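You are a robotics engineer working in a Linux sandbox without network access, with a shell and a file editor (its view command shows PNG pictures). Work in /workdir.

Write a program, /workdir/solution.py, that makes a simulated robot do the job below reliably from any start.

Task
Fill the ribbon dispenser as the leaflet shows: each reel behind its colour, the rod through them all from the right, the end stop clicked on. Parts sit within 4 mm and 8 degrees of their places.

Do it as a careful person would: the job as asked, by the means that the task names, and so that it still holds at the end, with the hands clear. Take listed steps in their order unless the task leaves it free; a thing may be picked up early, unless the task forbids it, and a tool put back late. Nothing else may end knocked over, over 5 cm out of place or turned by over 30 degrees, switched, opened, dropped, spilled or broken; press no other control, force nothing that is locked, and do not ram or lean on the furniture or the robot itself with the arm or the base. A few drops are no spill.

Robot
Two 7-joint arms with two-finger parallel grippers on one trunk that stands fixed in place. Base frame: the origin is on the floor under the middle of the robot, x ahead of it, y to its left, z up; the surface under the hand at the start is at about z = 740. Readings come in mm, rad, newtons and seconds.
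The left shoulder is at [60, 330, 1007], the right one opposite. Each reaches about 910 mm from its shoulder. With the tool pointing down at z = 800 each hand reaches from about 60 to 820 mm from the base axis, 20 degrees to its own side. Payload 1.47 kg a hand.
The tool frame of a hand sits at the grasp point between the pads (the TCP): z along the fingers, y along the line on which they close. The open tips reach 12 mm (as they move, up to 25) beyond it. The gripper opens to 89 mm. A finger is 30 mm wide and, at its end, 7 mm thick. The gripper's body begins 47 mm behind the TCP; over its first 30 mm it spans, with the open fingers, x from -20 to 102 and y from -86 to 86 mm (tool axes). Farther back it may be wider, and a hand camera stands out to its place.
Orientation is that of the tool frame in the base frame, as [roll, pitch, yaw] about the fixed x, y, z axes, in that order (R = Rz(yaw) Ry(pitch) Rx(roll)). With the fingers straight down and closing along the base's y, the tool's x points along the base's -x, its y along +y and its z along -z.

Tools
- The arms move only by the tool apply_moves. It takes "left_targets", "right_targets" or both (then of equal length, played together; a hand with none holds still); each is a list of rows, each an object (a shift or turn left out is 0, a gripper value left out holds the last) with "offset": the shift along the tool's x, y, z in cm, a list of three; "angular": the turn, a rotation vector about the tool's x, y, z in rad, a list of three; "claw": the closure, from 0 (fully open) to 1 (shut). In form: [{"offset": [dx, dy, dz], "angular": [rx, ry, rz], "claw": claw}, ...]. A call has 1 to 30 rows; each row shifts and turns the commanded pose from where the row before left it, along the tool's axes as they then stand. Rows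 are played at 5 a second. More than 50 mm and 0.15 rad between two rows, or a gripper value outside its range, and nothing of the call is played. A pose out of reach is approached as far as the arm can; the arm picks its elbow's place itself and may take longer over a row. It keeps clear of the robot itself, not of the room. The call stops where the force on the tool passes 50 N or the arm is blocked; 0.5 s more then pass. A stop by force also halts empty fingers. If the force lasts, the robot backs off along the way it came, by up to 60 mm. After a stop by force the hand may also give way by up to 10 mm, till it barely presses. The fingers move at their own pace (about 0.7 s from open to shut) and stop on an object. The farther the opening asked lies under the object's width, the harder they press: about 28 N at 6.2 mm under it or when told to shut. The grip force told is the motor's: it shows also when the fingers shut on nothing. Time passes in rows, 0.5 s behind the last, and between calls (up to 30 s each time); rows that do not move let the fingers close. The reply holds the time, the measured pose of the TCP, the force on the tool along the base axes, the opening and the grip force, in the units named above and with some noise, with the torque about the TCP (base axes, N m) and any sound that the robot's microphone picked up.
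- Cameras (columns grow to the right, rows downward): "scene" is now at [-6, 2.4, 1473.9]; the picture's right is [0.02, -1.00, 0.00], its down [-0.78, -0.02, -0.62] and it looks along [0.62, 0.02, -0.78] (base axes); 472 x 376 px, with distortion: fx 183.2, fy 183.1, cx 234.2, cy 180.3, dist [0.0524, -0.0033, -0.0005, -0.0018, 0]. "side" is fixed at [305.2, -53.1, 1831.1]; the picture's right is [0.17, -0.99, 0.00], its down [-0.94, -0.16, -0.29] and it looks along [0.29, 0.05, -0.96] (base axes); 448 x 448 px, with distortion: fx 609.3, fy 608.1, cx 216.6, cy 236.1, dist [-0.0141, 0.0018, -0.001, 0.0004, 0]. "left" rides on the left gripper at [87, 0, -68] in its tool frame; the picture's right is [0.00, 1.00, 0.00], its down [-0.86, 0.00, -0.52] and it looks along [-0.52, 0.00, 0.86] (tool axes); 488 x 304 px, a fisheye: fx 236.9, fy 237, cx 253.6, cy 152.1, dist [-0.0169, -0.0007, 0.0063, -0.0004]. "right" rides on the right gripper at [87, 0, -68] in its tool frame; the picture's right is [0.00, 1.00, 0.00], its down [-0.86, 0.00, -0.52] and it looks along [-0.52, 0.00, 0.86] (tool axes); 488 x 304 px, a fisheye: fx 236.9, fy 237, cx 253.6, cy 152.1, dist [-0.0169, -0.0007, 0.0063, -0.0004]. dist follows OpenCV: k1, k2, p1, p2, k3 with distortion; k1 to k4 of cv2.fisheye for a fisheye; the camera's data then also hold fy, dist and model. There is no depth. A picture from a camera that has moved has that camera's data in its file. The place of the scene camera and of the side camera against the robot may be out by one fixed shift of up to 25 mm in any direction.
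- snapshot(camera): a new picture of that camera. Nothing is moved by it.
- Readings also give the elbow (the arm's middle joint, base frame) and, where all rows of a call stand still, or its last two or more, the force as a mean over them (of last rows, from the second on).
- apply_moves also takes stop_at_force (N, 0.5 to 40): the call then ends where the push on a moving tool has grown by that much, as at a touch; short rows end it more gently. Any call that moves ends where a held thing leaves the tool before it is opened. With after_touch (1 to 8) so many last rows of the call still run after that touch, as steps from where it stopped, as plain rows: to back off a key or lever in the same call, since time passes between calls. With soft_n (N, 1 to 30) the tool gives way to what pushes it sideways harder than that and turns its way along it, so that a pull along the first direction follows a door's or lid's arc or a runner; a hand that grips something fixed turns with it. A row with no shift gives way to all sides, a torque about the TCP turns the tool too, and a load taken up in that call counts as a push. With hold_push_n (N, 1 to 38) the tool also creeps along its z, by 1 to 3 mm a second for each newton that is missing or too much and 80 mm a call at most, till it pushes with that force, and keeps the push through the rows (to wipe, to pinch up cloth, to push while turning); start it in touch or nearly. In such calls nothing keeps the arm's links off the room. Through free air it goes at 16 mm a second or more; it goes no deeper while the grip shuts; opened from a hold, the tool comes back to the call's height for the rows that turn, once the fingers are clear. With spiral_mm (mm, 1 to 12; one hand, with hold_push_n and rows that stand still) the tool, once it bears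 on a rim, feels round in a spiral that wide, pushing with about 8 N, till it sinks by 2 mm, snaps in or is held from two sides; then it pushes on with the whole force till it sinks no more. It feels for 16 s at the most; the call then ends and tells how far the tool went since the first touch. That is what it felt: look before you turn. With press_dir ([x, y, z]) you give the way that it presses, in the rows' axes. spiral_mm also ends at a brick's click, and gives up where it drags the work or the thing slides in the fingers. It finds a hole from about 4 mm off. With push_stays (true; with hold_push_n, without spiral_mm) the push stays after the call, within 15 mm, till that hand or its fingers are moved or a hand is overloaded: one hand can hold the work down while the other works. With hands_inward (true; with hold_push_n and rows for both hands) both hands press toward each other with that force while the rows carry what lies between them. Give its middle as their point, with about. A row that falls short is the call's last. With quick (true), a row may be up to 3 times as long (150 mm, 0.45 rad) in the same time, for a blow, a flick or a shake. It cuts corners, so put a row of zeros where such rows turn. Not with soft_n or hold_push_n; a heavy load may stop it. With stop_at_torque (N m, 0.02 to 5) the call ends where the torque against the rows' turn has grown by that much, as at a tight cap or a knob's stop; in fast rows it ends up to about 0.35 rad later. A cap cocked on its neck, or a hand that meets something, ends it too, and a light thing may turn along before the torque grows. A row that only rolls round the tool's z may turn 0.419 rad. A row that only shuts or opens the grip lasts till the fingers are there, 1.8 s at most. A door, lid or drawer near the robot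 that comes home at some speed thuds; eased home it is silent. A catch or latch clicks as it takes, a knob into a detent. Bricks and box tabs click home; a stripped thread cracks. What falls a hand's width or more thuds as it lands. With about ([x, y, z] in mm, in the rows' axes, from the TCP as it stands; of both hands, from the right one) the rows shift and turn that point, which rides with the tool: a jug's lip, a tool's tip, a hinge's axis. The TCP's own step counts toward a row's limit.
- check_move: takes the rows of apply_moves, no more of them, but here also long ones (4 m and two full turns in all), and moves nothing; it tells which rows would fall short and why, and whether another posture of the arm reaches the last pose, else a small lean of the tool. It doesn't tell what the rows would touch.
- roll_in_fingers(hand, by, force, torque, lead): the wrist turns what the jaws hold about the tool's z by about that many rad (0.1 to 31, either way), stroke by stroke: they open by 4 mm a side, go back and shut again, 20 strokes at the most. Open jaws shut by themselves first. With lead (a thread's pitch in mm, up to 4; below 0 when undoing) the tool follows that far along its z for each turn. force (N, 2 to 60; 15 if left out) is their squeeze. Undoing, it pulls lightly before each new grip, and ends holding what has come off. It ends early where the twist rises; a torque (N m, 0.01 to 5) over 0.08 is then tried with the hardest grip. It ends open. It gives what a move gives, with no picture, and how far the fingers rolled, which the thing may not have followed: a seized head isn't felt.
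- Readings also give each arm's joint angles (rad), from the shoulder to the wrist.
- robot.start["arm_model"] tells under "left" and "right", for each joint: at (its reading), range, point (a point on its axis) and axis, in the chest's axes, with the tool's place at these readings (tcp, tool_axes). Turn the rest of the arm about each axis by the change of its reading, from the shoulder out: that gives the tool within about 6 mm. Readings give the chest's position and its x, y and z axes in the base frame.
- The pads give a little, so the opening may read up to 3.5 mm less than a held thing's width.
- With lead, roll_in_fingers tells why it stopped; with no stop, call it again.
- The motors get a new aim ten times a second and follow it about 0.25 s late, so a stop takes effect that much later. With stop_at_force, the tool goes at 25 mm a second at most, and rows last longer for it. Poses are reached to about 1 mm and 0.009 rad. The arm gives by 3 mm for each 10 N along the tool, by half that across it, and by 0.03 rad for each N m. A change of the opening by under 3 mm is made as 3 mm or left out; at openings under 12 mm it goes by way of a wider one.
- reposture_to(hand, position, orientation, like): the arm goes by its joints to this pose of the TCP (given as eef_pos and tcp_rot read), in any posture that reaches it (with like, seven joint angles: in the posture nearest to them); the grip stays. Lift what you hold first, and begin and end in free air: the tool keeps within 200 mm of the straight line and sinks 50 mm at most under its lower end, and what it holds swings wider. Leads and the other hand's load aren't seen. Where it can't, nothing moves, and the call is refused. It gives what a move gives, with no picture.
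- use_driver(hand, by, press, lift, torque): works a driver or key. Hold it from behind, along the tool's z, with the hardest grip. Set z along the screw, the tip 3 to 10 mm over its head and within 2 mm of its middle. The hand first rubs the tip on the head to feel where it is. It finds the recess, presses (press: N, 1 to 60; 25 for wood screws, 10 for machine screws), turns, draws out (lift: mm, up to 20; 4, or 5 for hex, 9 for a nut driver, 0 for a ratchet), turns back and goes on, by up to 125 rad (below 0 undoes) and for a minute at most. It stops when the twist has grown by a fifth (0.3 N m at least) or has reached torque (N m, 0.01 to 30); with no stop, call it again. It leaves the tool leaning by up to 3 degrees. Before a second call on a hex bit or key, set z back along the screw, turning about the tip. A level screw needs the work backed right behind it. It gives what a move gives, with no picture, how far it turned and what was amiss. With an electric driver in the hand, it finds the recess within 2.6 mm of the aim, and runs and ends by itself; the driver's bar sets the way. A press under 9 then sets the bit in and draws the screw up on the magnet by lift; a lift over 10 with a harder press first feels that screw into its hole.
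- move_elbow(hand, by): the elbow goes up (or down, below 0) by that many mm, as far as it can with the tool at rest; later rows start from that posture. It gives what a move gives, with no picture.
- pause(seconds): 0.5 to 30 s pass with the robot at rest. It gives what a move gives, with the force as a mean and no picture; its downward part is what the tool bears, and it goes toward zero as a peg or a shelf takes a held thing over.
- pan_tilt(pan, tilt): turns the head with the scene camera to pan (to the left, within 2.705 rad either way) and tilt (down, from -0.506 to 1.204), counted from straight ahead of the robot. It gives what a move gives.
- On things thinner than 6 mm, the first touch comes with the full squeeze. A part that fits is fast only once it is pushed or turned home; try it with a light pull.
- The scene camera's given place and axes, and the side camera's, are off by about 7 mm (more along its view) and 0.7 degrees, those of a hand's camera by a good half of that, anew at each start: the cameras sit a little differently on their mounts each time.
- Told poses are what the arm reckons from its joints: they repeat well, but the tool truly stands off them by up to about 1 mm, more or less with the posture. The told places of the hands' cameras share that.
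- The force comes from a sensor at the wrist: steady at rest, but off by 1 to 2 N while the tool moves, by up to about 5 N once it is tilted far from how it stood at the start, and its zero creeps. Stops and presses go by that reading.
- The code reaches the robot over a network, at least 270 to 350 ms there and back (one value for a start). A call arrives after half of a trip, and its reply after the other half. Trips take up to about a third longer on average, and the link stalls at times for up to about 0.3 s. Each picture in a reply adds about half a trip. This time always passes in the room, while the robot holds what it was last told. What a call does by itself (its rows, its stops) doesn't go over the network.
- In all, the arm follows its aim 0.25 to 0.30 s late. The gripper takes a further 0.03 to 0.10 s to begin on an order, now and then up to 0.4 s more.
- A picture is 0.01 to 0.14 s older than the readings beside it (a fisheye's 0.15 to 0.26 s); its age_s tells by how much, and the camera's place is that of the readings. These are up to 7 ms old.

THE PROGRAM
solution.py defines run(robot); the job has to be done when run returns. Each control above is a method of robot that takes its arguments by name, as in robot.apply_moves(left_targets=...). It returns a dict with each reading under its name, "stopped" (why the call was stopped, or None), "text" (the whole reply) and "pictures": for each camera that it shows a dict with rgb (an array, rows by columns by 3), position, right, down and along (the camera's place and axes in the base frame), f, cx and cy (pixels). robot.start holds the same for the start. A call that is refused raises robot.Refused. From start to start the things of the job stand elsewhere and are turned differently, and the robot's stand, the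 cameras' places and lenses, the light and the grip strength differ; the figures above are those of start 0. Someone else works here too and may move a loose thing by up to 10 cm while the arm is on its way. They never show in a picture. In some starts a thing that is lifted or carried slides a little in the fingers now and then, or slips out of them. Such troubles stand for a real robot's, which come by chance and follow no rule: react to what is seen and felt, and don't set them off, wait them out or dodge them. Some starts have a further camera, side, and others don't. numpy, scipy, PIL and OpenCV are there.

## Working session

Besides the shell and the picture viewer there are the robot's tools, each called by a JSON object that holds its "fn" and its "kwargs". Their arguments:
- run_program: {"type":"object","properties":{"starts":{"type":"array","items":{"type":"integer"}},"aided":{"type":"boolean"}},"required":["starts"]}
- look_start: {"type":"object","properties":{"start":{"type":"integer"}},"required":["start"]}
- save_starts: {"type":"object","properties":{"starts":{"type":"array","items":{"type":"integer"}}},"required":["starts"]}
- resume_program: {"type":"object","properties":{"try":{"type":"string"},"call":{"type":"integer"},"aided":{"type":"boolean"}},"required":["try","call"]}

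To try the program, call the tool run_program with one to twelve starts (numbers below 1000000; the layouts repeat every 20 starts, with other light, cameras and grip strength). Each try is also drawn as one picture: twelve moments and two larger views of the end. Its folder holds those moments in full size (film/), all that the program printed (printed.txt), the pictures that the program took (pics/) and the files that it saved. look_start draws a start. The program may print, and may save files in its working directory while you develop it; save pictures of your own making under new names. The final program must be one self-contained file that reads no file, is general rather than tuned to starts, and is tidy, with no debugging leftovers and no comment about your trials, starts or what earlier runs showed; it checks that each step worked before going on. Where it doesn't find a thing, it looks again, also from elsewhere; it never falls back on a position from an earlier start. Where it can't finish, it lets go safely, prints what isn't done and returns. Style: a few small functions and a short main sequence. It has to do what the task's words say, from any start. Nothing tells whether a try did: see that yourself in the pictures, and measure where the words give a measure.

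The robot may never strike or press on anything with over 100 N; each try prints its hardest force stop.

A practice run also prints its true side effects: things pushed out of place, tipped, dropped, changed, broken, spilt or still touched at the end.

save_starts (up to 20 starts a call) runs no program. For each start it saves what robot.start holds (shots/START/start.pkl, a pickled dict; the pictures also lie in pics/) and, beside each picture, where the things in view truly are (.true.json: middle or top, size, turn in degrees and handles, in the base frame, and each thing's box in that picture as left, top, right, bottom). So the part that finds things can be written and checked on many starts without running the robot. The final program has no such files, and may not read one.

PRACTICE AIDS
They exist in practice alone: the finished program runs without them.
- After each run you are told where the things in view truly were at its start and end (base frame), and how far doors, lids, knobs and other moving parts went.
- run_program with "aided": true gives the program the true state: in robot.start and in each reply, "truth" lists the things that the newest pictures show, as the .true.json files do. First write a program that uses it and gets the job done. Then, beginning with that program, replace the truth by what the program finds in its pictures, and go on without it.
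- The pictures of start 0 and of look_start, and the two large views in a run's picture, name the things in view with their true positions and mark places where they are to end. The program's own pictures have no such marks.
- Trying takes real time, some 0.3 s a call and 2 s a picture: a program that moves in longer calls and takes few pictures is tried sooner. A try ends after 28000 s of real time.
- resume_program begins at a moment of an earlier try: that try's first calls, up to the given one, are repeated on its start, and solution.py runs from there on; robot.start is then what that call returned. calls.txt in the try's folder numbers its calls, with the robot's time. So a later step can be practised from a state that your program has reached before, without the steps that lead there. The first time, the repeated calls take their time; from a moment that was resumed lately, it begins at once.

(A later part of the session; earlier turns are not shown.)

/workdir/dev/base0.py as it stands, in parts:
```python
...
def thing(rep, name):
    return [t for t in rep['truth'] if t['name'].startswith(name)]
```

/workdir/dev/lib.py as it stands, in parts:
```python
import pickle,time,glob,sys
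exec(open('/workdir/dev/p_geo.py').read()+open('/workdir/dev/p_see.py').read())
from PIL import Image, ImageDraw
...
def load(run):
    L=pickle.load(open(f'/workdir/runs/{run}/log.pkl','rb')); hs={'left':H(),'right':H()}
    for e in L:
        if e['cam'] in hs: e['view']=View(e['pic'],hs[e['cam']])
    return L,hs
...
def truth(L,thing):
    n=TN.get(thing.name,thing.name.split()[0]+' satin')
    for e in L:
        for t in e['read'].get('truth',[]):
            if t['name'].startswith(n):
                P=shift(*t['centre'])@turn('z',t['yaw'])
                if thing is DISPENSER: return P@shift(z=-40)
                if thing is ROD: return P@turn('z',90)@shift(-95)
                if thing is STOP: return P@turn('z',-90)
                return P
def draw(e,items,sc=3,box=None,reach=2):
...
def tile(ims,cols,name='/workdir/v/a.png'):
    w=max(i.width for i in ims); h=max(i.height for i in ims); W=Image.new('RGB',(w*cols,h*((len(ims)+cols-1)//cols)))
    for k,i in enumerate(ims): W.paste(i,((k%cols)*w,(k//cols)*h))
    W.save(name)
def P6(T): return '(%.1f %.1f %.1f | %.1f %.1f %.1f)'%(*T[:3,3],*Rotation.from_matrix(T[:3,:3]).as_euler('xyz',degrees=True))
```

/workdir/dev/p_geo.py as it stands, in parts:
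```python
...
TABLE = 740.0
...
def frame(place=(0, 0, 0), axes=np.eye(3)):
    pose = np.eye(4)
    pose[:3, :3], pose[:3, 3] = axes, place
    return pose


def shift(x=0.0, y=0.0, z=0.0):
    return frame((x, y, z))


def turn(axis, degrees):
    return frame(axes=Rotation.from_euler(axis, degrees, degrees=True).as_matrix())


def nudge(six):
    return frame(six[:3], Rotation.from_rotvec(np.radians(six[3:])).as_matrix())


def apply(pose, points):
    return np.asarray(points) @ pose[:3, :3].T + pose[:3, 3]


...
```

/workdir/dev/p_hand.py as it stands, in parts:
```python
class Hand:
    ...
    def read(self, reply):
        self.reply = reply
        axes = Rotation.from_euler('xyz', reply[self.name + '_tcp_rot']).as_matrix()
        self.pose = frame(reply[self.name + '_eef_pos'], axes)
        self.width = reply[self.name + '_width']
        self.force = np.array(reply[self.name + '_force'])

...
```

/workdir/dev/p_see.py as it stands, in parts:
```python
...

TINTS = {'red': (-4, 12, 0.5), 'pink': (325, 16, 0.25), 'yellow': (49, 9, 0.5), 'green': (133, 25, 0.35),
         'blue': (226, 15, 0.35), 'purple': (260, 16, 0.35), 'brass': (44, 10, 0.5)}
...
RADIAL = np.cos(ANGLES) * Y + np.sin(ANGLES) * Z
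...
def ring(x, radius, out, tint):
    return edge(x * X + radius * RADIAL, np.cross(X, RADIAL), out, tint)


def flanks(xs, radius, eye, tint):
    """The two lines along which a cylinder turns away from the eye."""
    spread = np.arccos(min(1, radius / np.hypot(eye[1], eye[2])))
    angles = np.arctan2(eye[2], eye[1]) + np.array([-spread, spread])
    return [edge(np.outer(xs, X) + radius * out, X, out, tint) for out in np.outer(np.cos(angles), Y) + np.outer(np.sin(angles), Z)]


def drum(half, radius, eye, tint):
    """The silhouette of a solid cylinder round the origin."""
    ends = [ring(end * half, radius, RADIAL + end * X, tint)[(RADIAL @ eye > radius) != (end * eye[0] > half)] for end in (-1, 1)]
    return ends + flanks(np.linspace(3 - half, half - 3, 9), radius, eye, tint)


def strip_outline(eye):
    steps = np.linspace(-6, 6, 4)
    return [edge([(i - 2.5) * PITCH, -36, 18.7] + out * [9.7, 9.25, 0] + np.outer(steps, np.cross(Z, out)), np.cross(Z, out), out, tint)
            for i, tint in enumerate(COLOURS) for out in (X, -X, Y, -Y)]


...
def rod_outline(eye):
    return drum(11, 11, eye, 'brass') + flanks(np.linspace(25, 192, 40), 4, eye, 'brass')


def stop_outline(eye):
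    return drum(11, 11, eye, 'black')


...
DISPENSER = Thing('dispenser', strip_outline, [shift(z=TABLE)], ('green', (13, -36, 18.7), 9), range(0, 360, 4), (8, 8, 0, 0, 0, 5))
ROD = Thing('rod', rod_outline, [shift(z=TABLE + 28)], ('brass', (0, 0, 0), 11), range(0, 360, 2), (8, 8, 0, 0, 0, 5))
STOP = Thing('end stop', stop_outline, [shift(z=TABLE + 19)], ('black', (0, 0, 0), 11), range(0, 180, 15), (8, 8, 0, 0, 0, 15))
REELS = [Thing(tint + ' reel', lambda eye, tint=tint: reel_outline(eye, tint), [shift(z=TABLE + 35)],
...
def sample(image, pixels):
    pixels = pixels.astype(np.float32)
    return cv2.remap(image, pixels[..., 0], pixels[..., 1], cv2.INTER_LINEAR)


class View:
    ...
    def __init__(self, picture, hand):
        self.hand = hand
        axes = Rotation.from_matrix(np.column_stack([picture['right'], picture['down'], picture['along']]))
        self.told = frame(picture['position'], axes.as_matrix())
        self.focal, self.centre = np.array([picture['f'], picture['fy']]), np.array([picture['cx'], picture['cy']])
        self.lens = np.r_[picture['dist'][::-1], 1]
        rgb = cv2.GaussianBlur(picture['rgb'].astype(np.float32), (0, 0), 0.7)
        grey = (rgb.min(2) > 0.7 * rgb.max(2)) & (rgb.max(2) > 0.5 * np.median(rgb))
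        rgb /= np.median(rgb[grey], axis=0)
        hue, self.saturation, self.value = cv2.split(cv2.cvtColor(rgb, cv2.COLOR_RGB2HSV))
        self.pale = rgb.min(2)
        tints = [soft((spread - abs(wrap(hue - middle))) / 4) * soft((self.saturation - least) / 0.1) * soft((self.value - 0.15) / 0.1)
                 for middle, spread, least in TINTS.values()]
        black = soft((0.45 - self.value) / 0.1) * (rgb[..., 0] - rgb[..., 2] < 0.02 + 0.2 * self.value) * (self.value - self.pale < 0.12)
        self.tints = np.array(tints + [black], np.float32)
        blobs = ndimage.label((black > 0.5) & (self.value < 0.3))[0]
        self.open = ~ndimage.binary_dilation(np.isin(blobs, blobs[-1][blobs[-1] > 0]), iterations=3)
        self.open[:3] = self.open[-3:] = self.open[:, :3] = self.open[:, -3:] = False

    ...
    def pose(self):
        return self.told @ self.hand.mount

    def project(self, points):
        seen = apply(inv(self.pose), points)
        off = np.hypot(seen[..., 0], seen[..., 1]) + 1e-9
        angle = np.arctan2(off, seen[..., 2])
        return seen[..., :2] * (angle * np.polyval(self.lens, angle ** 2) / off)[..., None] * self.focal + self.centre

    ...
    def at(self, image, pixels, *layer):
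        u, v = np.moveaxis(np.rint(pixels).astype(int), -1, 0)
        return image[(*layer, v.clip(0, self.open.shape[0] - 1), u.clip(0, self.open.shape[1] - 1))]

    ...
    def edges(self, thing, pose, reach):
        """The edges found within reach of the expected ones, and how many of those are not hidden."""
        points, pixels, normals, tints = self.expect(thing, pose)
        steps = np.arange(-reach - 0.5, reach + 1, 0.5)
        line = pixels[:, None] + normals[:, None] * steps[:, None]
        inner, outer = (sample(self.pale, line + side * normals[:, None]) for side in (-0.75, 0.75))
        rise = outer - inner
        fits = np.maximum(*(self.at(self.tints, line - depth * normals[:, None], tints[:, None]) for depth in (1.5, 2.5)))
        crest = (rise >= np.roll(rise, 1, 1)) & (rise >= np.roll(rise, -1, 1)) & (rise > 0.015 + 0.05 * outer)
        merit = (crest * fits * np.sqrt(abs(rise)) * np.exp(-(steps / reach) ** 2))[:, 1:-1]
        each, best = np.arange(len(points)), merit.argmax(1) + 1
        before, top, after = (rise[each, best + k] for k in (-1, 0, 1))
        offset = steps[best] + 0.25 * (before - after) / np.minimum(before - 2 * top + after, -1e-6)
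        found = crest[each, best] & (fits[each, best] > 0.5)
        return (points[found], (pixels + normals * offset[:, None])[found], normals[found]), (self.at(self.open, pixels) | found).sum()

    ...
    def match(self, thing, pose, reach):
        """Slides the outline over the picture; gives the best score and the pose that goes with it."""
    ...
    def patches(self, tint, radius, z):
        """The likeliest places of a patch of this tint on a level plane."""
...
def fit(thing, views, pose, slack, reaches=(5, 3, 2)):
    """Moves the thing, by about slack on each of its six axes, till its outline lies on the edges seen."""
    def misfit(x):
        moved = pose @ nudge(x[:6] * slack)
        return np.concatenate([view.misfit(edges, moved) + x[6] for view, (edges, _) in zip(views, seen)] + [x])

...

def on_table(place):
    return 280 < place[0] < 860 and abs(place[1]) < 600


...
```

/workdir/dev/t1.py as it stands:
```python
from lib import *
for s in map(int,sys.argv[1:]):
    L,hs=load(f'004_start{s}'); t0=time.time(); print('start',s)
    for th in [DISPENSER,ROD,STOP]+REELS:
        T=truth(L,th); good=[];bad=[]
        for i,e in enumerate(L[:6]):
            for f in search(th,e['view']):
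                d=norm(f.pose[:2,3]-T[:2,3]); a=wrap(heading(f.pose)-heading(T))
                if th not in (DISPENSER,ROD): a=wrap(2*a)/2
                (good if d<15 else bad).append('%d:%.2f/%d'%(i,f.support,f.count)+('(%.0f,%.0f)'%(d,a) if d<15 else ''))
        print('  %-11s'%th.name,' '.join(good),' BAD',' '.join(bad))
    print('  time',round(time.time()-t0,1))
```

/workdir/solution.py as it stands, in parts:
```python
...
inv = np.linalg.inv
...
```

View /workdir/v/a.png

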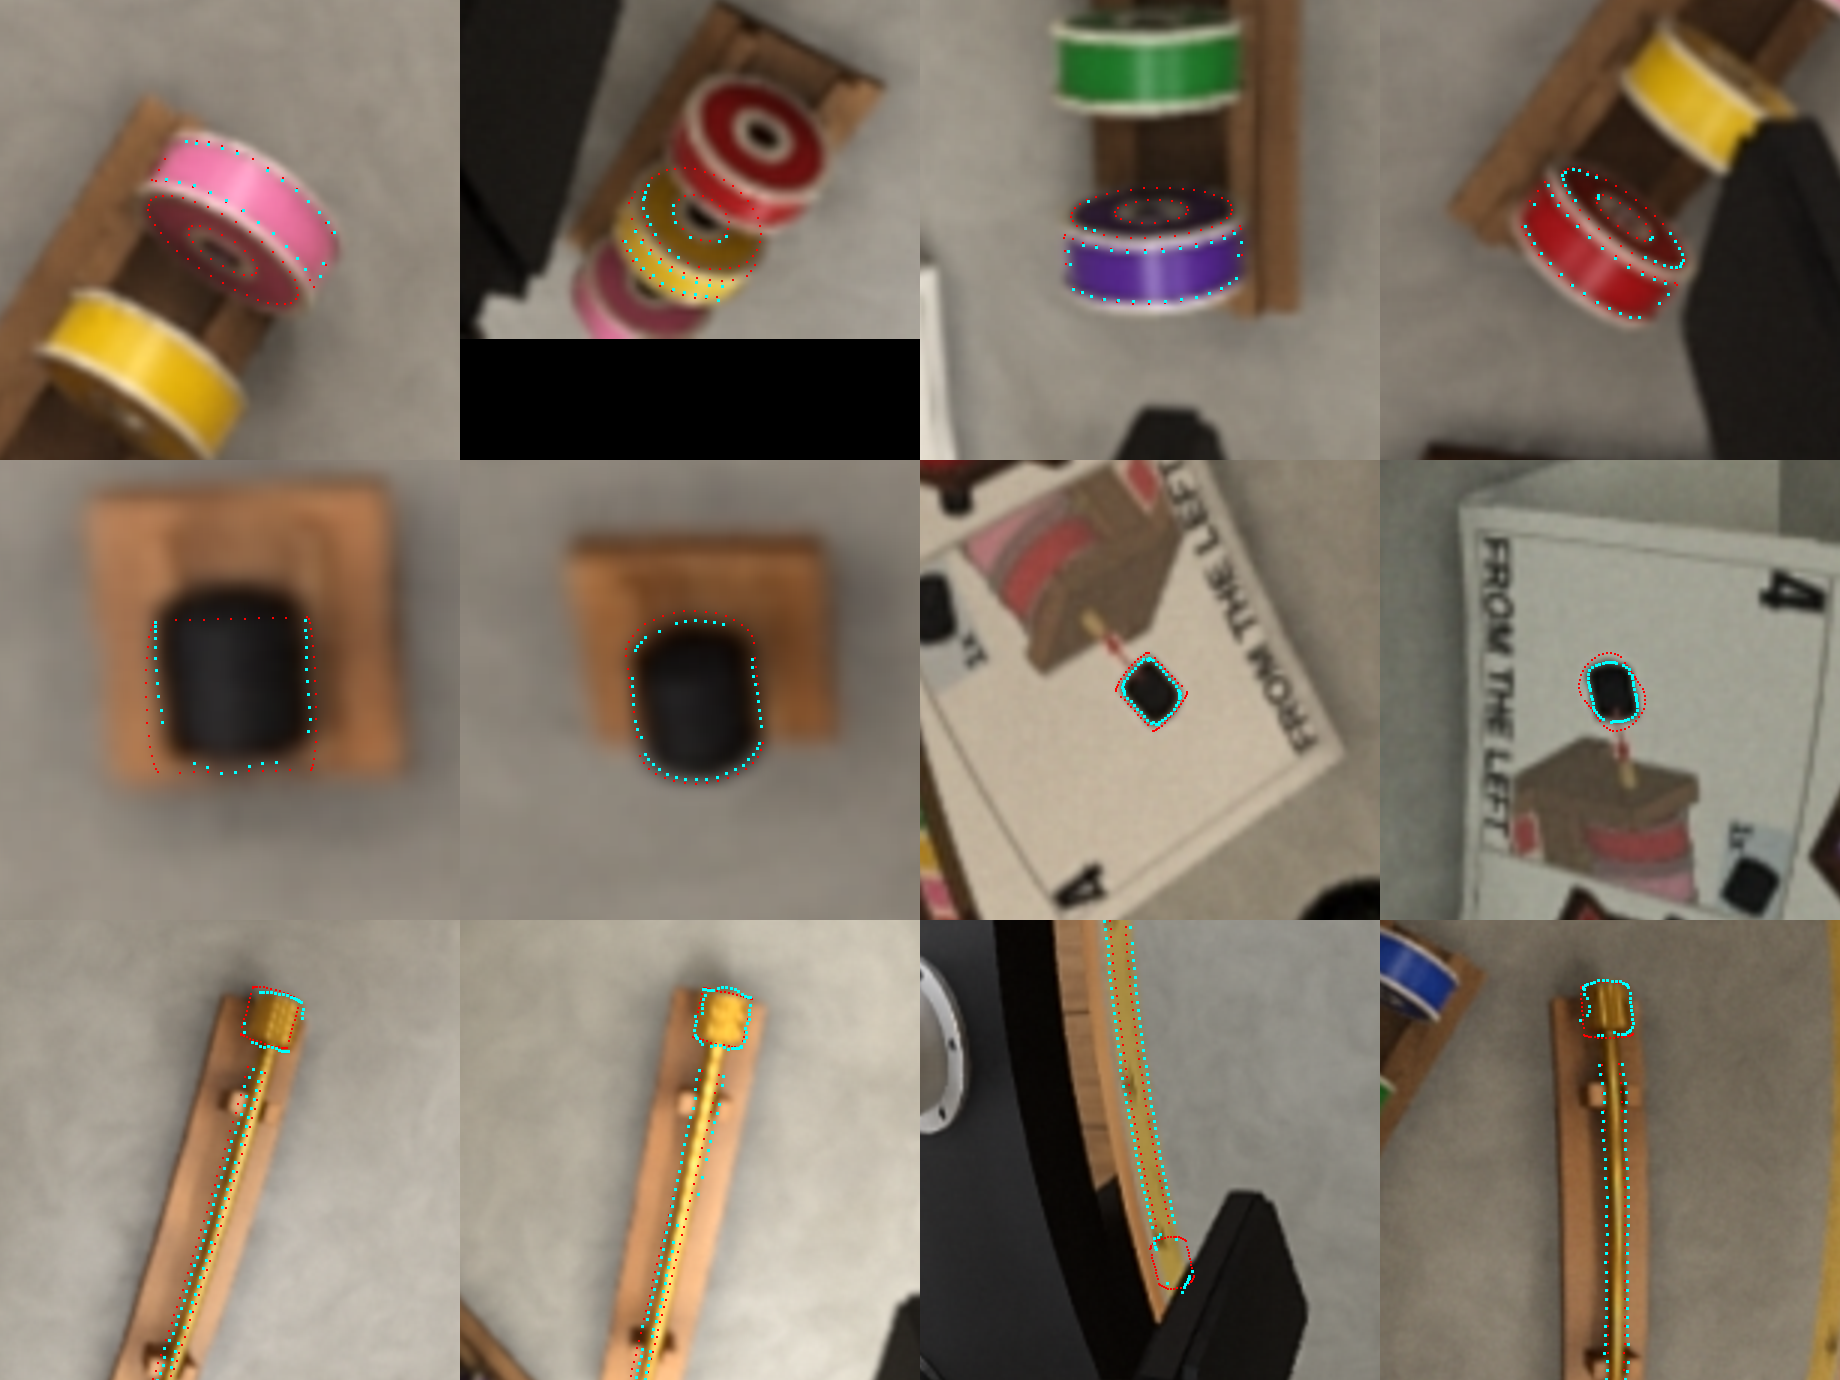

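```bash
cd /workdir/dev; cat > t3.py <<'E'
from lib import *
CELL=4
GRID=np.stack(np.meshgrid(np.arange(200,960,CELL),np.arange(-680,680,CELL),[TABLE],indexing='ij'),-1)[:,:,0]
def bare(v):
    slope=ndimage.gaussian_gradient_magnitude(np.log(v.value+0.05),1)
    blobs=ndimage.label(ndimage.binary_opening((slope<0.022)&(v.saturation<0.2)&(v.value>0.4)&v.open,iterations=2))[0]
    return ndimage.binary_dilation(blobs==np.bincount(blobs.ravel())[1:].argmax()+1,iterations=1)
ims=[]
for s in range(20,30):
    L,hs=load(f'004_start{s}'); vs=[e['view'] for e in L[:6]]
    cnt=sum(v.at(bare(v),v.project(GRID)).astype(int) for v in vs)
    free=cnt>0
    dist=ndimage.distance_transform_edt(~free)*CELL
    big=ndimage.distance_transform_edt(dist<70)*CELL<70
    im=np.zeros(free.shape+(3,),np.uint8); im[free]=(cnt[free,None]*25+100); im[big]=(160,0,0)
    ims.append(Image.fromarray(im[::-1,::-1]).resize((free.shape[1]*3//2,free.shape[0]*3//2),Image.NEAREST))
    if s in(22,28):
        v=vs[2]; a=L[2]['pic']['rgb'].copy(); a[bare(v),1]=200; ims.append(Image.fromarray(a))
tile(ims,3)
E
python3 t3.py
```

```text
(no output)
```

View /workdir/v/a.png

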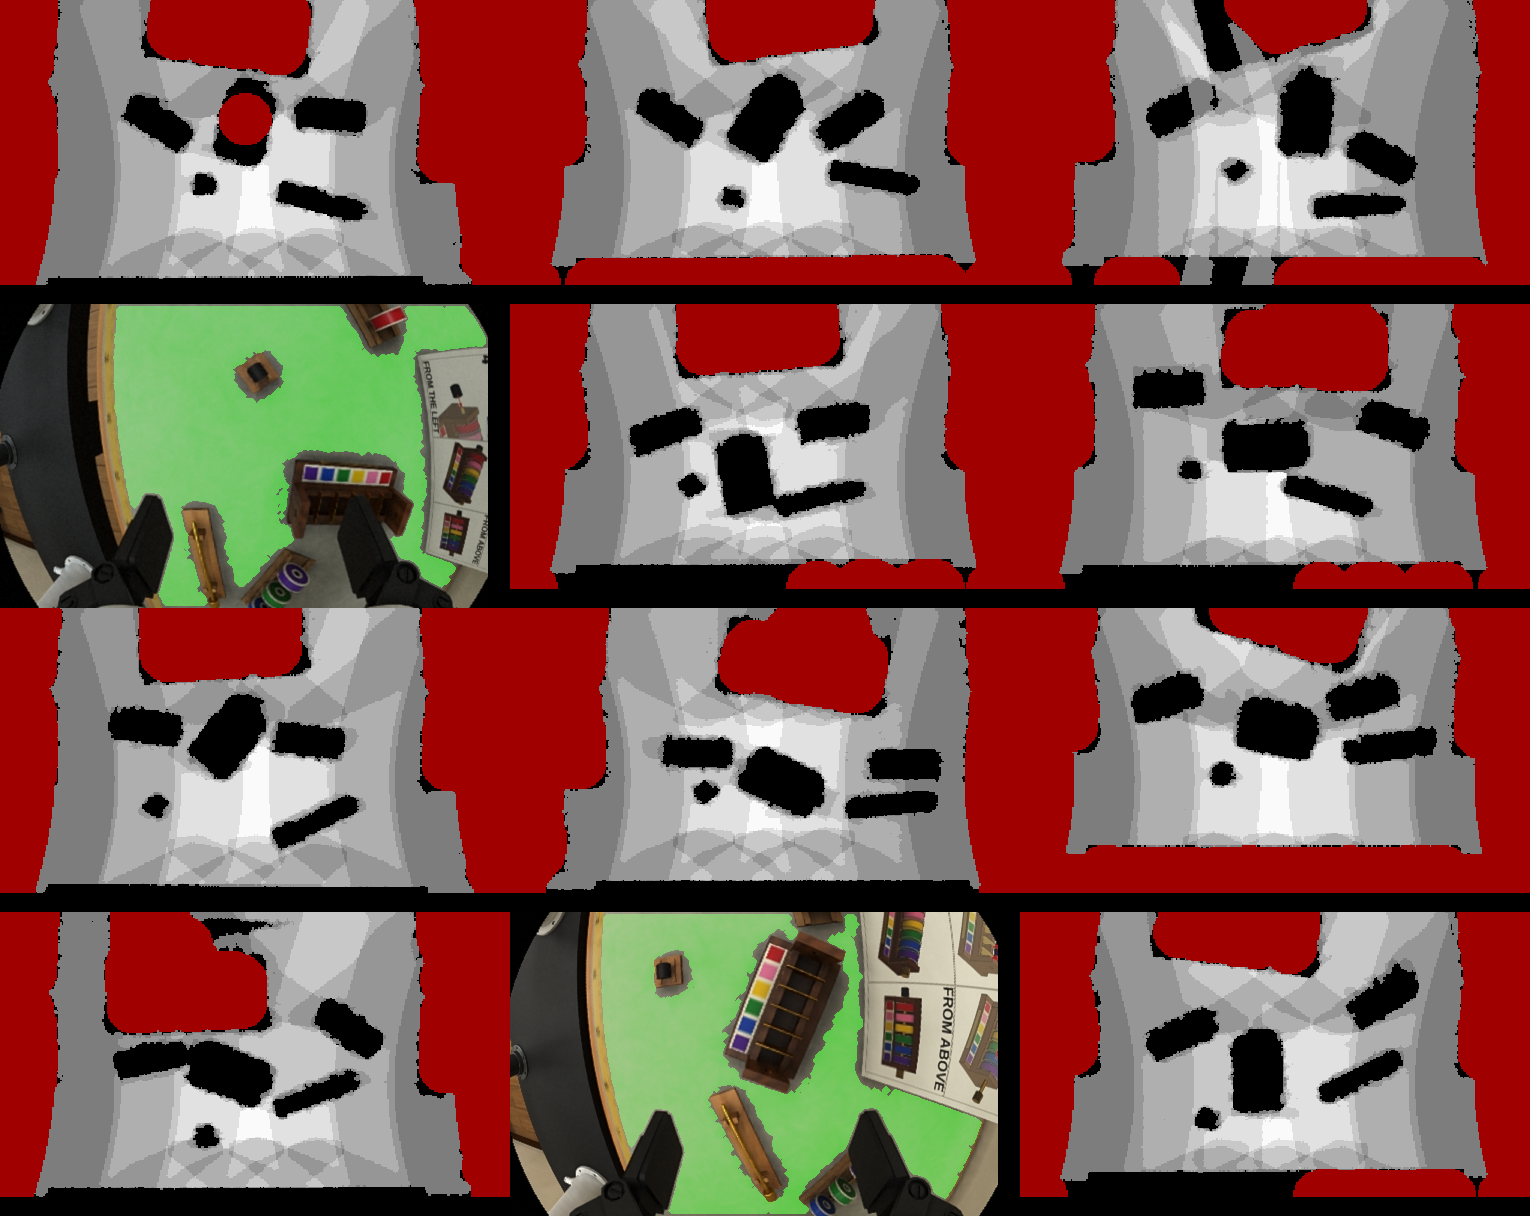

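```bash
cd /workdir/dev; cat > t4.py <<'E'
from lib import *
L,hs=load('002_start7'); x,corr=pickle.load(open('m1.pkl','rb'))
hs['left'].mount=frame(corr[:3],Rotation.from_rotvec(corr[3:]).as_matrix())
T=truth(L[7:],STOP); print(P6(T)); ims=[]
for i in range(7,12):
    v=L[i]['view']; u=v.project(T[:3,3]).astype(int); print(L[i]['tag'],apply(inv(T),v.pose[:3,3]).round())
    a=L[i]['pic']['rgb'][u[1]-40:u[1]+40,u[0]-40:u[0]+40]
    ims.append(Image.fromarray((np.clip(a/110.,0,1)**0.7*255).astype(np.uint8)).resize((480,480),Image.BICUBIC))
f=fit(STOP,[L[i]['view'] for i in range(7,12)],T,(3,3,3,0,0,5)); print(P6(f.pose),f.support)
for i in (7,9,11): ims.append(draw(L[i],[(STOP,f.pose)],6,(480,480),3))
tile(ims,4)
E
python3 t4.py
```

```text
(513.0 138.0 759.0 | 0.0 0.0 71.0)
end stop 0 -31 [ -2.  -2. 174.]
end stop 0 0 [-32.  83. 149.]
end stop -90 0 [ 83.  29. 149.]
end stop -90 30 [141.  49.  84.]
end stop 60 10 [-63.  88. 181.]
(513.5 136.3 758.9 | 0.0 0.0 71.7) 0.5074626865671642
```

View /workdir/v/a.png

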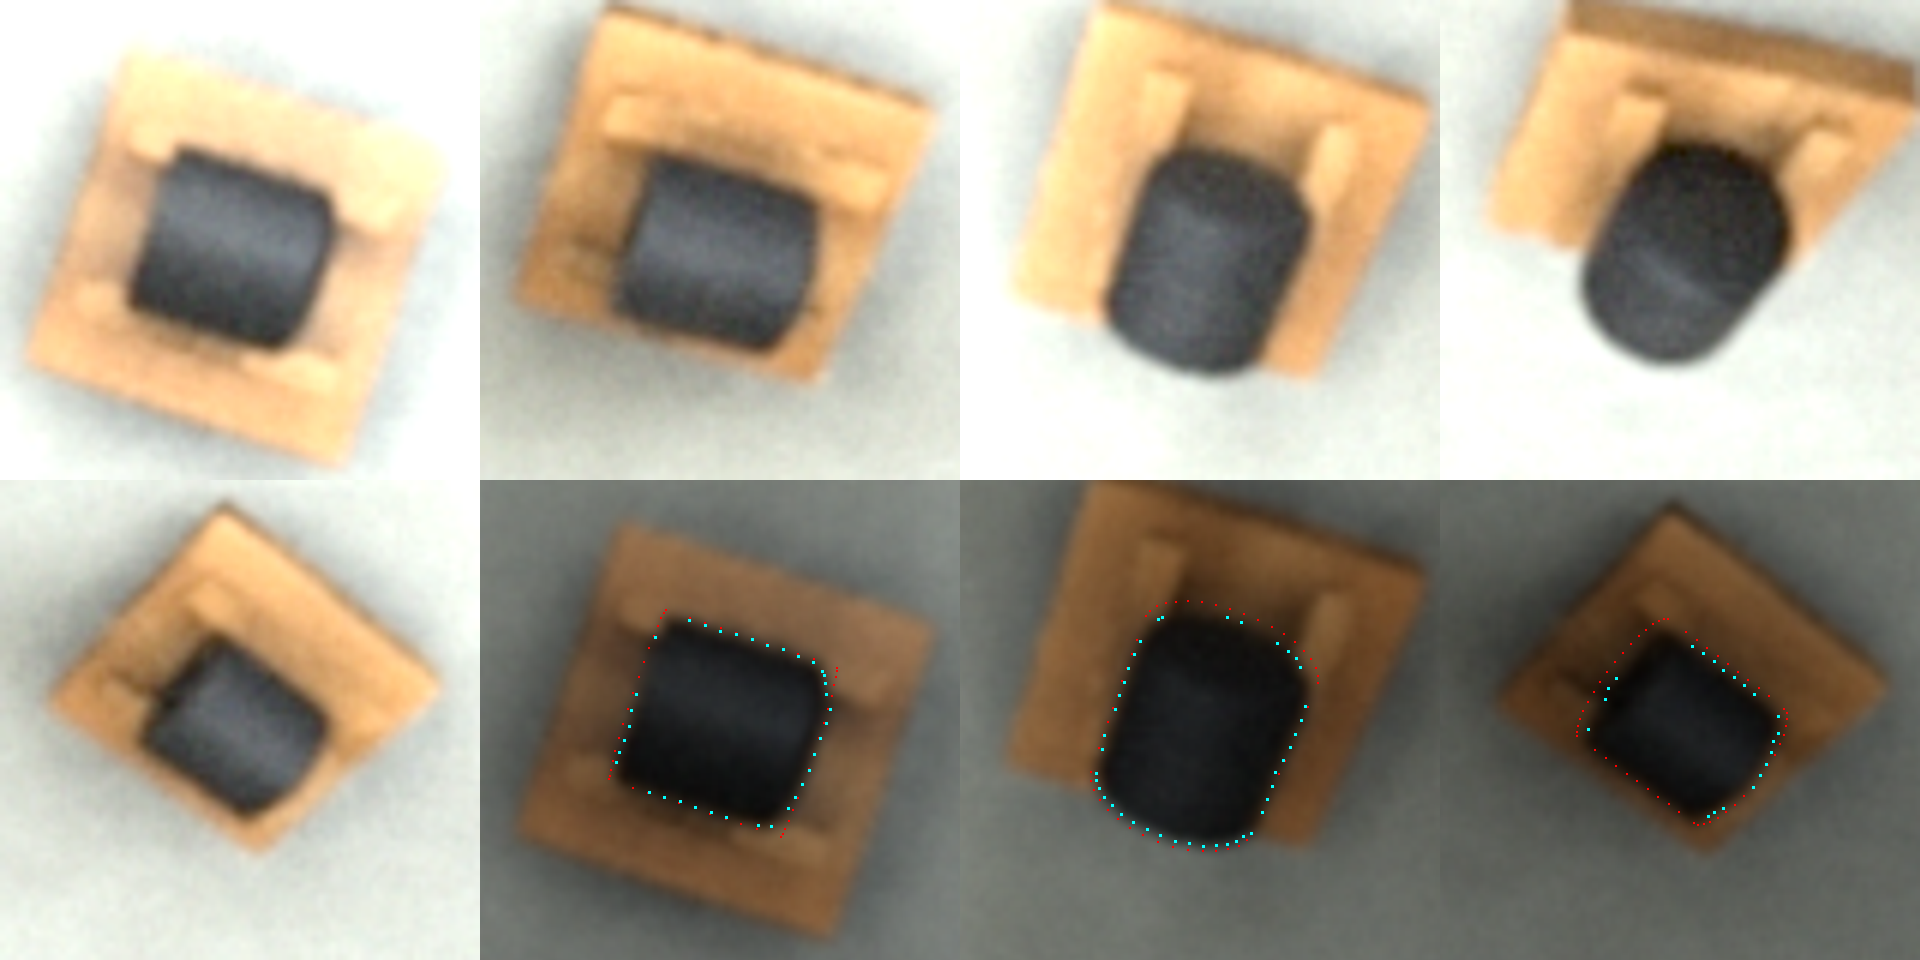

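```bash
cd /workdir/dev; python3 - <<'E'
s=open('p_see.py').read()
a=s.index('def drum('); b=s.index('def strip_outline')
s=s[:a]+'''def rims(profile, eye, tint):
    """The arcs that a convex turned part, given by (x, radius) corners, has in its silhouette."""
    corners = np.array([(profile[0][0], 0), *profile, (profile[-1][0], 0)], float)
    normals = np.diff(corners, axis=0)[:, ::-1] * [-1, 1]
    normals /= norm(normals, axis=1)[:, None]
    arcs = []
    for (x, radius), a, b in zip(profile, normals, normals[1:]):
        first, second = (n[0] * (eye[0] - x) + n[1] * (RADIAL @ eye - radius) > 0 for n in (a, b))
        arcs.append(ring(x, radius, (a + b)[0] * X + (a + b)[1] * RADIAL, tint)[first != second])
    return arcs


'''+s[b:]
s=s.replace("drum(11, 11, eye, 'brass') + flanks(np.linspace(25, 192, 40), 4, eye, 'brass')",
"(rims([(-11, 11), (11, 11)], eye, 'brass') + flanks(np.linspace(-8, 8, 9), 11, eye, 'brass')\n            + flanks(np.linspace(25, 192, 40), 4, eye, 'brass'))")
s=s.replace("drum(11, 11, eye, 'black')","rims([(-11, 9), (-9, 11), (11, 11)], eye, 'black') + flanks(np.linspace(-8, 10, 10), 11, eye, 'black')")
s=s.replace("inner, outer = (sample(self.pale, line","shade = self.value if thing is STOP else self.pale\n        inner, outer = (sample(shade, line")
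s=s.replace("self.open[:3] = self.open[-3:] =","self.open[:3] = self.open[-20:] =")
s=s.replace("moved) + x[6] for","moved) + 0.4 * np.tanh(x[6]) for")
s=s.replace("'pink': (325, 16, 0.25)","'pink': (329, 19, 0.25)").replace("'red': (-4, 12, 0.5)","'red': (-1, 11, 0.55)")
s=s.replace("range(0, 180, 15)","range(0, 360, 15)")
a=s.index('def on_table('); 
s=s[:a]+'''def calibrate(views, pose):
    """Finds how the camera sits on its hand from several views of the colour strip; gives the dispenser's pose."""
    hand = views[0].hand
    rough = [fit(DISPENSER, [view], view.match(DISPENSER, pose, 20)[1], (8, 8, 8, 1, 1, 3)) for view in views]
    seen = [view.edges(DISPENSER, fix.pose, 2)[0] for view, fix in zip(views, rough)]

    def misfit(x):
        hand.mount = nudge(x[:6] * [4, 4, 4, 0.5, 0.5, 0.5])
        moved = pose @ shift(x[6], x[7]) @ turn('z', x[8])
        return np.concatenate([view.misfit(edges, moved) + x[9] for view, edges in zip(views, seen)] + [x[:6]])

    x = least_squares(misfit, np.zeros(10), loss='soft_l1', f_scale=0.3).x
    error = np.percentile(abs(misfit(x)), 75)
    return pose @ shift(x[6], x[7]) @ turn('z', x[8]), error, [f.count for f in rough]


CELL = 4
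GRID = np.stack(np.meshgrid(np.arange(100, 1000, CELL), np.arange(-700, 700, CELL), [TABLE], indexing='ij'), -1)[:, :, 0]


def cell_of(points):
    index = np.rint((np.asarray(points)[..., :2] - GRID[0, 0, :2]) / CELL).astype(int)
    return tuple(np.moveaxis(index.clip(0, np.array(GRID.shape[:2]) - 1), -1, 0))


def reach_to(mask):
    return ndimage.distance_transform_edt(~mask) * CELL


def thicker_than(mask, radius):
    return reach_to(reach_to(~mask) > radius) <= radius


def covered_cells(views):
    """The cells of the table that no view shows bare."""
    bare = np.zeros(GRID.shape[:2], bool)
    for view in views:
        slope = ndimage.gaussian_gradient_magnitude(np.log(view.value + 0.05), 1)
        plain = (slope < 0.022) & (view.saturation < 0.2) & (view.value > 0.4) & view.open
        blobs = ndimage.label(ndimage.binary_opening(plain, iterations=2))[0]
        table = blobs == np.bincount(blobs.ravel())[1:].argmax() + 1
        bare |= view.at(ndimage.binary_dilation(table), view.project(GRID))
    return ~bare


def search(thing, view, barred):
    """Every place in the picture where the thing may lie, outside the barred cells."""
    tint, mark, radius = thing.mark
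    fixes = []
    for rest in thing.rests:
        places = [place for place in view.patches(tint, radius, apply(rest, mark)[2]) if not barred[cell_of(place)]]
        for place in places[:4]:
            guesses = [shift(*place) @ turn('z', yaw) @ frame(axes=rest[:3, :3]) @ inv(shift(*mark)) for yaw in thing.yaws]
            score, pose = max((view.match(thing, guess, 8) for guess in guesses), key=lambda pair: pair[0])
            if score > 0.25:
                fixes.append(fit(thing, [view], pose, thing.slack))
    return fixes
'''
open('p_see.py','w').write(s)
s=open('lib.py').read(); s=s.replace("if thing is STOP: return P@turn('z',-90)","if thing is STOP: return P@turn('z',90)"); open('lib.py','w').write(s)
s=open('t1.py').read(); s=s.replace("t0=time.time();","t0=time.time(); bar=thicker_than(covered_cells([e['view'] for e in L[:6]]),85);").replace("e['view']):","e['view'],bar):").replace("not in (DISPENSER,ROD)","not in (DISPENSER,ROD,STOP)")
s=s.replace("(good if d<15 else bad).append(","if f.support>0.4 and f.count>13 or d<15: (good if d<15 else bad).append(")
open('t1.py','w').write(s)
E
python3 t1.py 22 23 24 25 26 27
cat > t5.py <<'E'
from lib import *
for run in ('005_start8','005_start19'):
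    L,hs=load(run); T=truth(L,DISPENSER); print(P6(T))
    for h,idx in (('left',[6,7,8,9]),('right',[37,38,39,40])):
        for sub in (idx,idx[:3],idx[1:]):
            hs[h].mount=np.eye(4); t0=time.time()
            P,err,c=calibrate([L[i]['view'] for i in sub],T); print(h,P6(P),round(err,2),c,P6(hs[h].mount),round(time.time()-t0,1))
E
python3 t5.py
```

```text
start 22
  dispenser   1:0.94/60(4,-0) 2:1.00/96(4,0) 5:0.78/75(10,-0)  BAD 
  rod         3:0.54/73(7,-1) 4:0.72/97(5,-1)  BAD 0:0.40/46 0:0.41/54 2:0.47/62 5:0.54/34
  end stop    0:0.70/39(3,-179) 1:0.73/41(3,2) 2:0.66/37(4,-180) 5:0.21/12(8,70)  BAD 2:0.59/23 4:0.57/32 4:0.52/29
  red reel    1:0.89/78(4,1) 2:0.82/28(6,0)  BAD 
  pink reel   0:0.92/79(3,1) 1:0.88/30(3,-1)  BAD 
  yellow reel 0:0.77/43(3,0) 1:0.82/28(3,-1)  BAD 5:0.49/19
  green reel  3:0.26/22(9,2) 4:0.84/27(7,0)  BAD 
  blue reel   3:0.82/28(9,1) 4:0.84/27(5,1)  BAD 
  purple reel 2:0.90/75(3,1) 3:0.41/35(11,0) 4:0.84/27(8,-0)  BAD 
  time 5.5
start 23
  dispenser   0:0.96/92(8,0) 1:0.96/92(9,-0) 2:0.94/90(7,-0) 4:0.41/39(5,-1) 5:0.72/69(3,-1)  BAD 
  rod         2:0.69/93(9,0) 3:0.80/106(2,-0) 4:0.80/107(3,-0)  BAD 0:0.43/52 2:0.50/65 3:0.40/54 5:0.41/46
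  end stop    0:0.75/42(8,0) 1:0.43/24(7,-89) 2:0.51/26(8,89)  BAD 1:0.49/18 1:0.70/39 2:0.50/28 3:0.70/21 3:0.67/30 4:0.48/27 5:0.43/24 5:0.43/24
  red reel    1:0.91/29(10,-1) 5:0.90/75(3,-1)  BAD 
  pink reel   0:0.85/73(8,0) 1:0.91/29(10,1)  BAD 
  yellow reel 0:0.88/76(8,0) 1:0.88/28(10,-0)  BAD 
  green reel  2:0.42/10(12,-57) 4:0.82/28(0,1) 5:0.41/35(2,-0)  BAD 
  blue reel   2:0.31/18(9,-43) 4:0.88/30(2,1)  BAD 
  purple reel 3:0.76/42(4,0) 4:0.35/31(1,-0) 5:0.84/27(4,1)  BAD 
  time 6.4
start 24
  dispenser   1:0.80/77(3,-1) 2:0.89/85(6,-1) 4:0.72/60(8,-1) 5:0.83/80(8,-1)  BAD 
  rod         2:0.53/71(7,1) 3:0.53/69(5,0) 4:0.69/92(5,0)  BAD 0:0.48/62 1:0.51/49 3:0.40/54 4:0.40/33
  end stop    0:0.73/41(5,-0) 1:0.52/29(7,90) 5:0.64/36(7,2)  BAD 1:0.55/17 2:0.54/30 2:0.50/19 3:0.62/26
  red reel    0:0.91/71(3,1) 1:0.94/32(6,-0)  BAD 
  pink reel   0:0.74/25(5,1) 1:0.79/27(10,-0)  BAD 
  yellow reel 0:0.74/65(4,1) 1:0.88/30(8,-1)  BAD 
  green reel  3:0.33/28(9,0) 4:0.79/27(7,0)  BAD 
  blue reel   3:0.79/27(8,-1) 4:0.86/19(8,1)  BAD 
  purple reel 2:0.90/73(2,-0) 3:0.35/6(9,33) 4:0.91/31(10,-0)  BAD 
  time 6.0
start 25
  dispenser   1:0.87/81(3,0) 2:1.00/96(2,0) 4:0.95/91(4,1) 5:0.95/91(7,1)  BAD 
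  rod         2:0.67/90(4,-0) 3:0.57/76(7,-0) 4:0.67/90(11,-0)  BAD 2:0.45/57 5:0.44/48
  end stop    0:0.91/51(3,0) 1:0.79/44(2,-179) 5:0.68/38(9,-176)  BAD 2:0.46/26 2:0.47/18 4:0.66/19
  red reel    0:0.93/66(3,0) 1:0.91/30(2,-0) 5:0.87/71(5,-2)  BAD 
  pink reel   0:0.91/31(1,-0) 1:0.31/27(1,1)  BAD 
  yellow reel 0:0.82/28(3,1) 1:0.88/28(1,0)  BAD 
  green reel  2:0.92/79(3,1) 3:0.68/58(3,-2) 4:0.43/38(5,-0) 5:0.94/30(10,1)  BAD 
  blue reel   2:0.83/70(4,-0) 3:0.85/73(4,-1) 4:0.91/31(7,-1)  BAD 
  purple reel 1:0.93/76(5,1) 2:0.94/81(3,0) 4:0.50/42(4,-0) 5:0.97/31(9,1)  BAD 
  time 6.8
start 26
  dispenser   1:0.48/45(6,-0) 2:0.84/81(4,-0) 4:0.97/93(8,-0) 5:0.92/88(7,-1)  BAD 
  rod         3:0.78/104(5,-0)  BAD 0:0.42/44 0:0.41/51 1:0.42/44 2:0.43/32 3:0.43/58 4:0.40/54
  end stop    0:0.62/35(5,-180) 1:0.41/23(1,94) 2:0.39/22(4,89)  BAD 0:0.48/16 2:0.54/20 4:0.64/14 5:0.54/30 5:0.57/32 5:0.50/28 5:0.50/28
  red reel    0:0.74/62(5,0) 1:0.74/64(2,0) 2:0.88/28(1,1) 5:0.92/79(7,-1)  BAD 
  pink reel   0:0.79/68(2,-0) 1:0.69/22(0,1)  BAD 
  yellow reel 0:0.64/55(4,0) 1:0.69/22(2,-2) 2:0.30/26(1,2)  BAD 
  green reel  3:0.91/30(7,-2)  BAD 
  blue reel   3:0.97/32(6,-0)  BAD 
  purple reel 3:0.33/28(7,-2) 4:0.84/27(6,0)  BAD 
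  time 6.1
start 27
  dispenser   1:0.92/88(4,0) 2:0.92/88(2,0) 4:0.89/85(4,0) 5:0.90/86(4,0)  BAD 
  rod         3:0.40/54(6,-0)  BAD 0:0.46/59 1:0.43/56
  end stop    0:0.77/43(4,3) 1:0.43/24(1,89) 2:0.59/32(0,91) 5:0.59/33(2,1)  BAD 1:0.51/18 2:0.47/18 3:0.72/34 5:0.45/15
  red reel    0:0.81/70(4,-0) 1:0.82/28(2,2)  BAD 
  pink reel   0:0.74/64(3,0) 1:0.82/28(3,0)  BAD 
  yellow reel 0:0.71/61(3,-0) 1:0.62/21(4,-2)  BAD 
  green reel  3:0.38/33(6,-1) 4:0.79/27(8,-0) 5:0.76/48(10,-2)  BAD 
  blue reel   3:0.84/27(8,1) 4:0.76/26(8,2)  BAD 
  purple reel 4:0.85/29(5,-0) 5:0.74/64(9,-1)  BAD 
  time 6.0
(522.0 72.0 740.0 | 0.0 0.0 -112.0)
left (522.1 72.9 740.0 | 0.0 0.0 -111.0) 0.38 [np.int64(89), np.int64(58), np.int64(92), np.int64(96)] (-0.9 -2.7 1.9 | -0.4 -0.1 -0.2) 0.1
left (522.0 72.7 740.0 | 0.0 0.0 -111.2) 0.34 [np.int64(89), np.int64(58), np.int64(92)] (-0.6 -2.2 2.1 | -0.3 -0.1 -0.1) 0.1
left (522.2 73.0 740.0 | 0.0 0.0 -110.9) 0.34 [np.int64(58), np.int64(92), np.int64(96)] (-0.8 -2.5 1.8 | -0.4 -0.1 -0.3) 0.1
right (522.5 72.8 740.0 | 0.0 0.0 -111.5) 0.4 [np.int64(96), np.int64(96), np.int64(55), np.int64(91)] (0.9 -0.8 -2.6 | -0.9 0.7 0.1) 0.1
right (522.5 72.6 740.0 | 0.0 0.0 -111.6) 0.33 [np.int64(96), np.int64(96), np.int64(55)] (1.0 -1.1 -2.6 | -1.0 0.7 0.1) 0.1
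right (522.4 72.8 740.0 | 0.0 0.0 -111.6) 0.43 [np.int64(96), np.int64(55), np.int64(91)] (0.9 -0.7 -2.6 | -0.9 0.7 0.1) 0.1
(667.0 0.0 740.0 | 0.0 0.0 -118.0)
left (667.2 1.0 740.0 | 0.0 0.0 -117.3) 0.32 [np.int64(92), np.int64(73), np.int64(92), np.int64(96)] (-0.8 -0.1 1.3 | -0.5 0.0 0.0) 0.1
left (667.2 0.9 740.0 | 0.0 0.0 -117.4) 0.29 [np.int64(92), np.int64(73), np.int64(92)] (-0.5 -0.1 1.6 | -0.5 -0.0 0.0) 0.1
left (667.3 1.0 740.0 | 0.0 0.0 -117.3) 0.3 [np.int64(73), np.int64(92), np.int64(96)] (-0.7 0.1 1.3 | -0.5 0.0 0.0) 0.1
right (667.4 0.4 740.0 | 0.0 0.0 -117.7) 0.41 [np.int64(95), np.int64(96), np.int64(62), np.int64(95)] (2.3 0.3 1.3 | -0.5 0.0 -0.1) 0.1
right (667.4 0.2 740.0 | 0.0 0.0 -117.8) 0.44 [np.int64(95), np.int64(96), np.int64(62)] (2.1 0.5 1.2 | -0.4 0.1 -0.0) 0.1
right (667.4 0.3 740.0 | 0.0 0.0 -117.7) 0.39 [np.int64(96), np.int64(62), np.int64(95)] (2.1 0.3 1.3 | -0.5 0.1 -0.1) 0.1
```

```bash
cd /workdir/dev; cat > t6.py <<'E'
from lib import *
ims=[]
for s in range(20,30):
    L,hs=load(f'004_start{s}'); V=[e['view'] for e in L[:6]]; bar=thicker_than(covered_cells(V),85); print('start',s)
    for th in [ROD,STOP]:
        T=truth(L,th); good=[];bad=[]
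        for i,v in enumerate(V):
            for f in search(th,v,bar):
                if f.support<0.35: continue
                d=norm(f.pose[:2,3]-T[:2,3]); m=v.match(th,f.pose,0)[0]
                mm=np.mean([w.match(th,f.pose,8)[0] for w in V if w.at(w.open,w.project(f.pose[:3,3]))] or [0])
                (good if d<15 else bad).append((round(f.support*m,2),round(float(mm),2)))
                if d>15 and f.support*m>0.25: ims.append(draw(L[i],[(th,f.pose)],3,(300,300)))
        print('  %-9s'%th.name,[tuple(map(float,g)) for g in good],' BAD',[tuple(map(float,g)) for g in sorted(bad)[::-1][:3]])
tile(ims[:24],6)
E
python3 t6.py
```

```text
start 20
  rod       [(0.23, 0.76), (0.43, 0.73)]  BAD [(0.19, 0.3), (0.18, 0.65), (0.17, 0.23)]
  end stop  [(0.51, 0.63), (0.67, 0.69), (0.51, 0.6), (0.3, 0.61)]  BAD [(0.2, 0.0), (0.17, 0.11)]
start 21
  rod       [(0.39, 0.8)]  BAD [(0.29, 0.46), (0.25, 0.59), (0.25, 0.5)]
  end stop  [(0.72, 0.67), (0.58, 0.64), (0.49, 0.66)]  BAD [(1.0, 0.34), (0.2, 0.26), (0.14, 0.19)]
start 22
  rod       [(0.4, 0.77), (0.55, 0.75)]  BAD [(0.32, 0.5), (0.27, 0.56), (0.26, 0.73)]
  end stop  [(0.44, 0.56), (0.41, 0.58), (0.41, 0.58)]  BAD [(0.57, 0.3), (0.26, 0.14), (0.22, 0.5)]
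start 23
  rod       [(0.55, 0.79), (0.59, 0.86), (0.55, 0.83)]  BAD [(0.33, 0.43), (0.29, 0.51), (0.24, 0.66)]
  end stop  [(0.43, 0.54), (0.14, 0.57), (0.21, 0.56)]  BAD [(0.42, 0.46), (0.41, 0.49), (0.41, 0.23)]
start 24
  rod       [(0.43, 0.84), (0.44, 0.84), (0.55, 0.83)]  BAD [(0.32, 0.52), (0.26, 0.56), (0.24, 0.69)]
  end stop  [(0.47, 0.69), (0.24, 0.6), (0.33, 0.6)]  BAD [(0.51, 0.2), (0.22, 0.0), (0.2, 0.14)]
start 25
  rod       [(0.53, 0.86), (0.49, 0.86), (0.61, 0.85)]  BAD [(0.26, 0.52), (0.22, 0.29), (0.2, 0.36)]
  end stop  [(0.7, 0.63), (0.62, 0.69), (0.33, 0.68)]  BAD [(0.22, 0.15), (0.21, 0.35), (0.17, 0.35)]
start 26
  rod       [(0.63, 0.83)]  BAD [(0.22, 0.28), (0.21, 0.25), (0.19, 0.47)]
  end stop  [(0.27, 0.55), (0.19, 0.56), (0.17, 0.55)]  BAD [(0.43, 0.31), (0.38, 0.31), (0.37, 0.31)]
start 27
  rod       [(0.36, 0.9)]  BAD [(0.25, 0.47), (0.24, 0.47), (0.19, 0.35)]
  end stop  [(0.4, 0.5), (0.24, 0.58), (0.36, 0.58), (0.26, 0.54)]  BAD [(0.42, 0.22), (0.18, 0.26), (0.16, 0.11)]
start 28
  rod       [(0.51, 0.88), (0.64, 0.87)]  BAD [(0.28, 0.24), (0.22, 0.27), (0.2, 0.54)]
  end stop  [(0.61, 0.73), (0.56, 0.69)]  BAD [(0.39, 0.24), (0.34, 0.16), (0.23, 0.26)]
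start 29
  rod       [(0.51, 0.85), (0.56, 0.85)]  BAD [(0.34, 0.55), (0.29, 0.5), (0.26, 0.48)]
  end stop  [(0.41, 0.61), (0.4, 0.57), (0.29, 0.56)]  BAD [(0.41, 0.57), (0.39, 0.47), (0.38, 0.33)]
```

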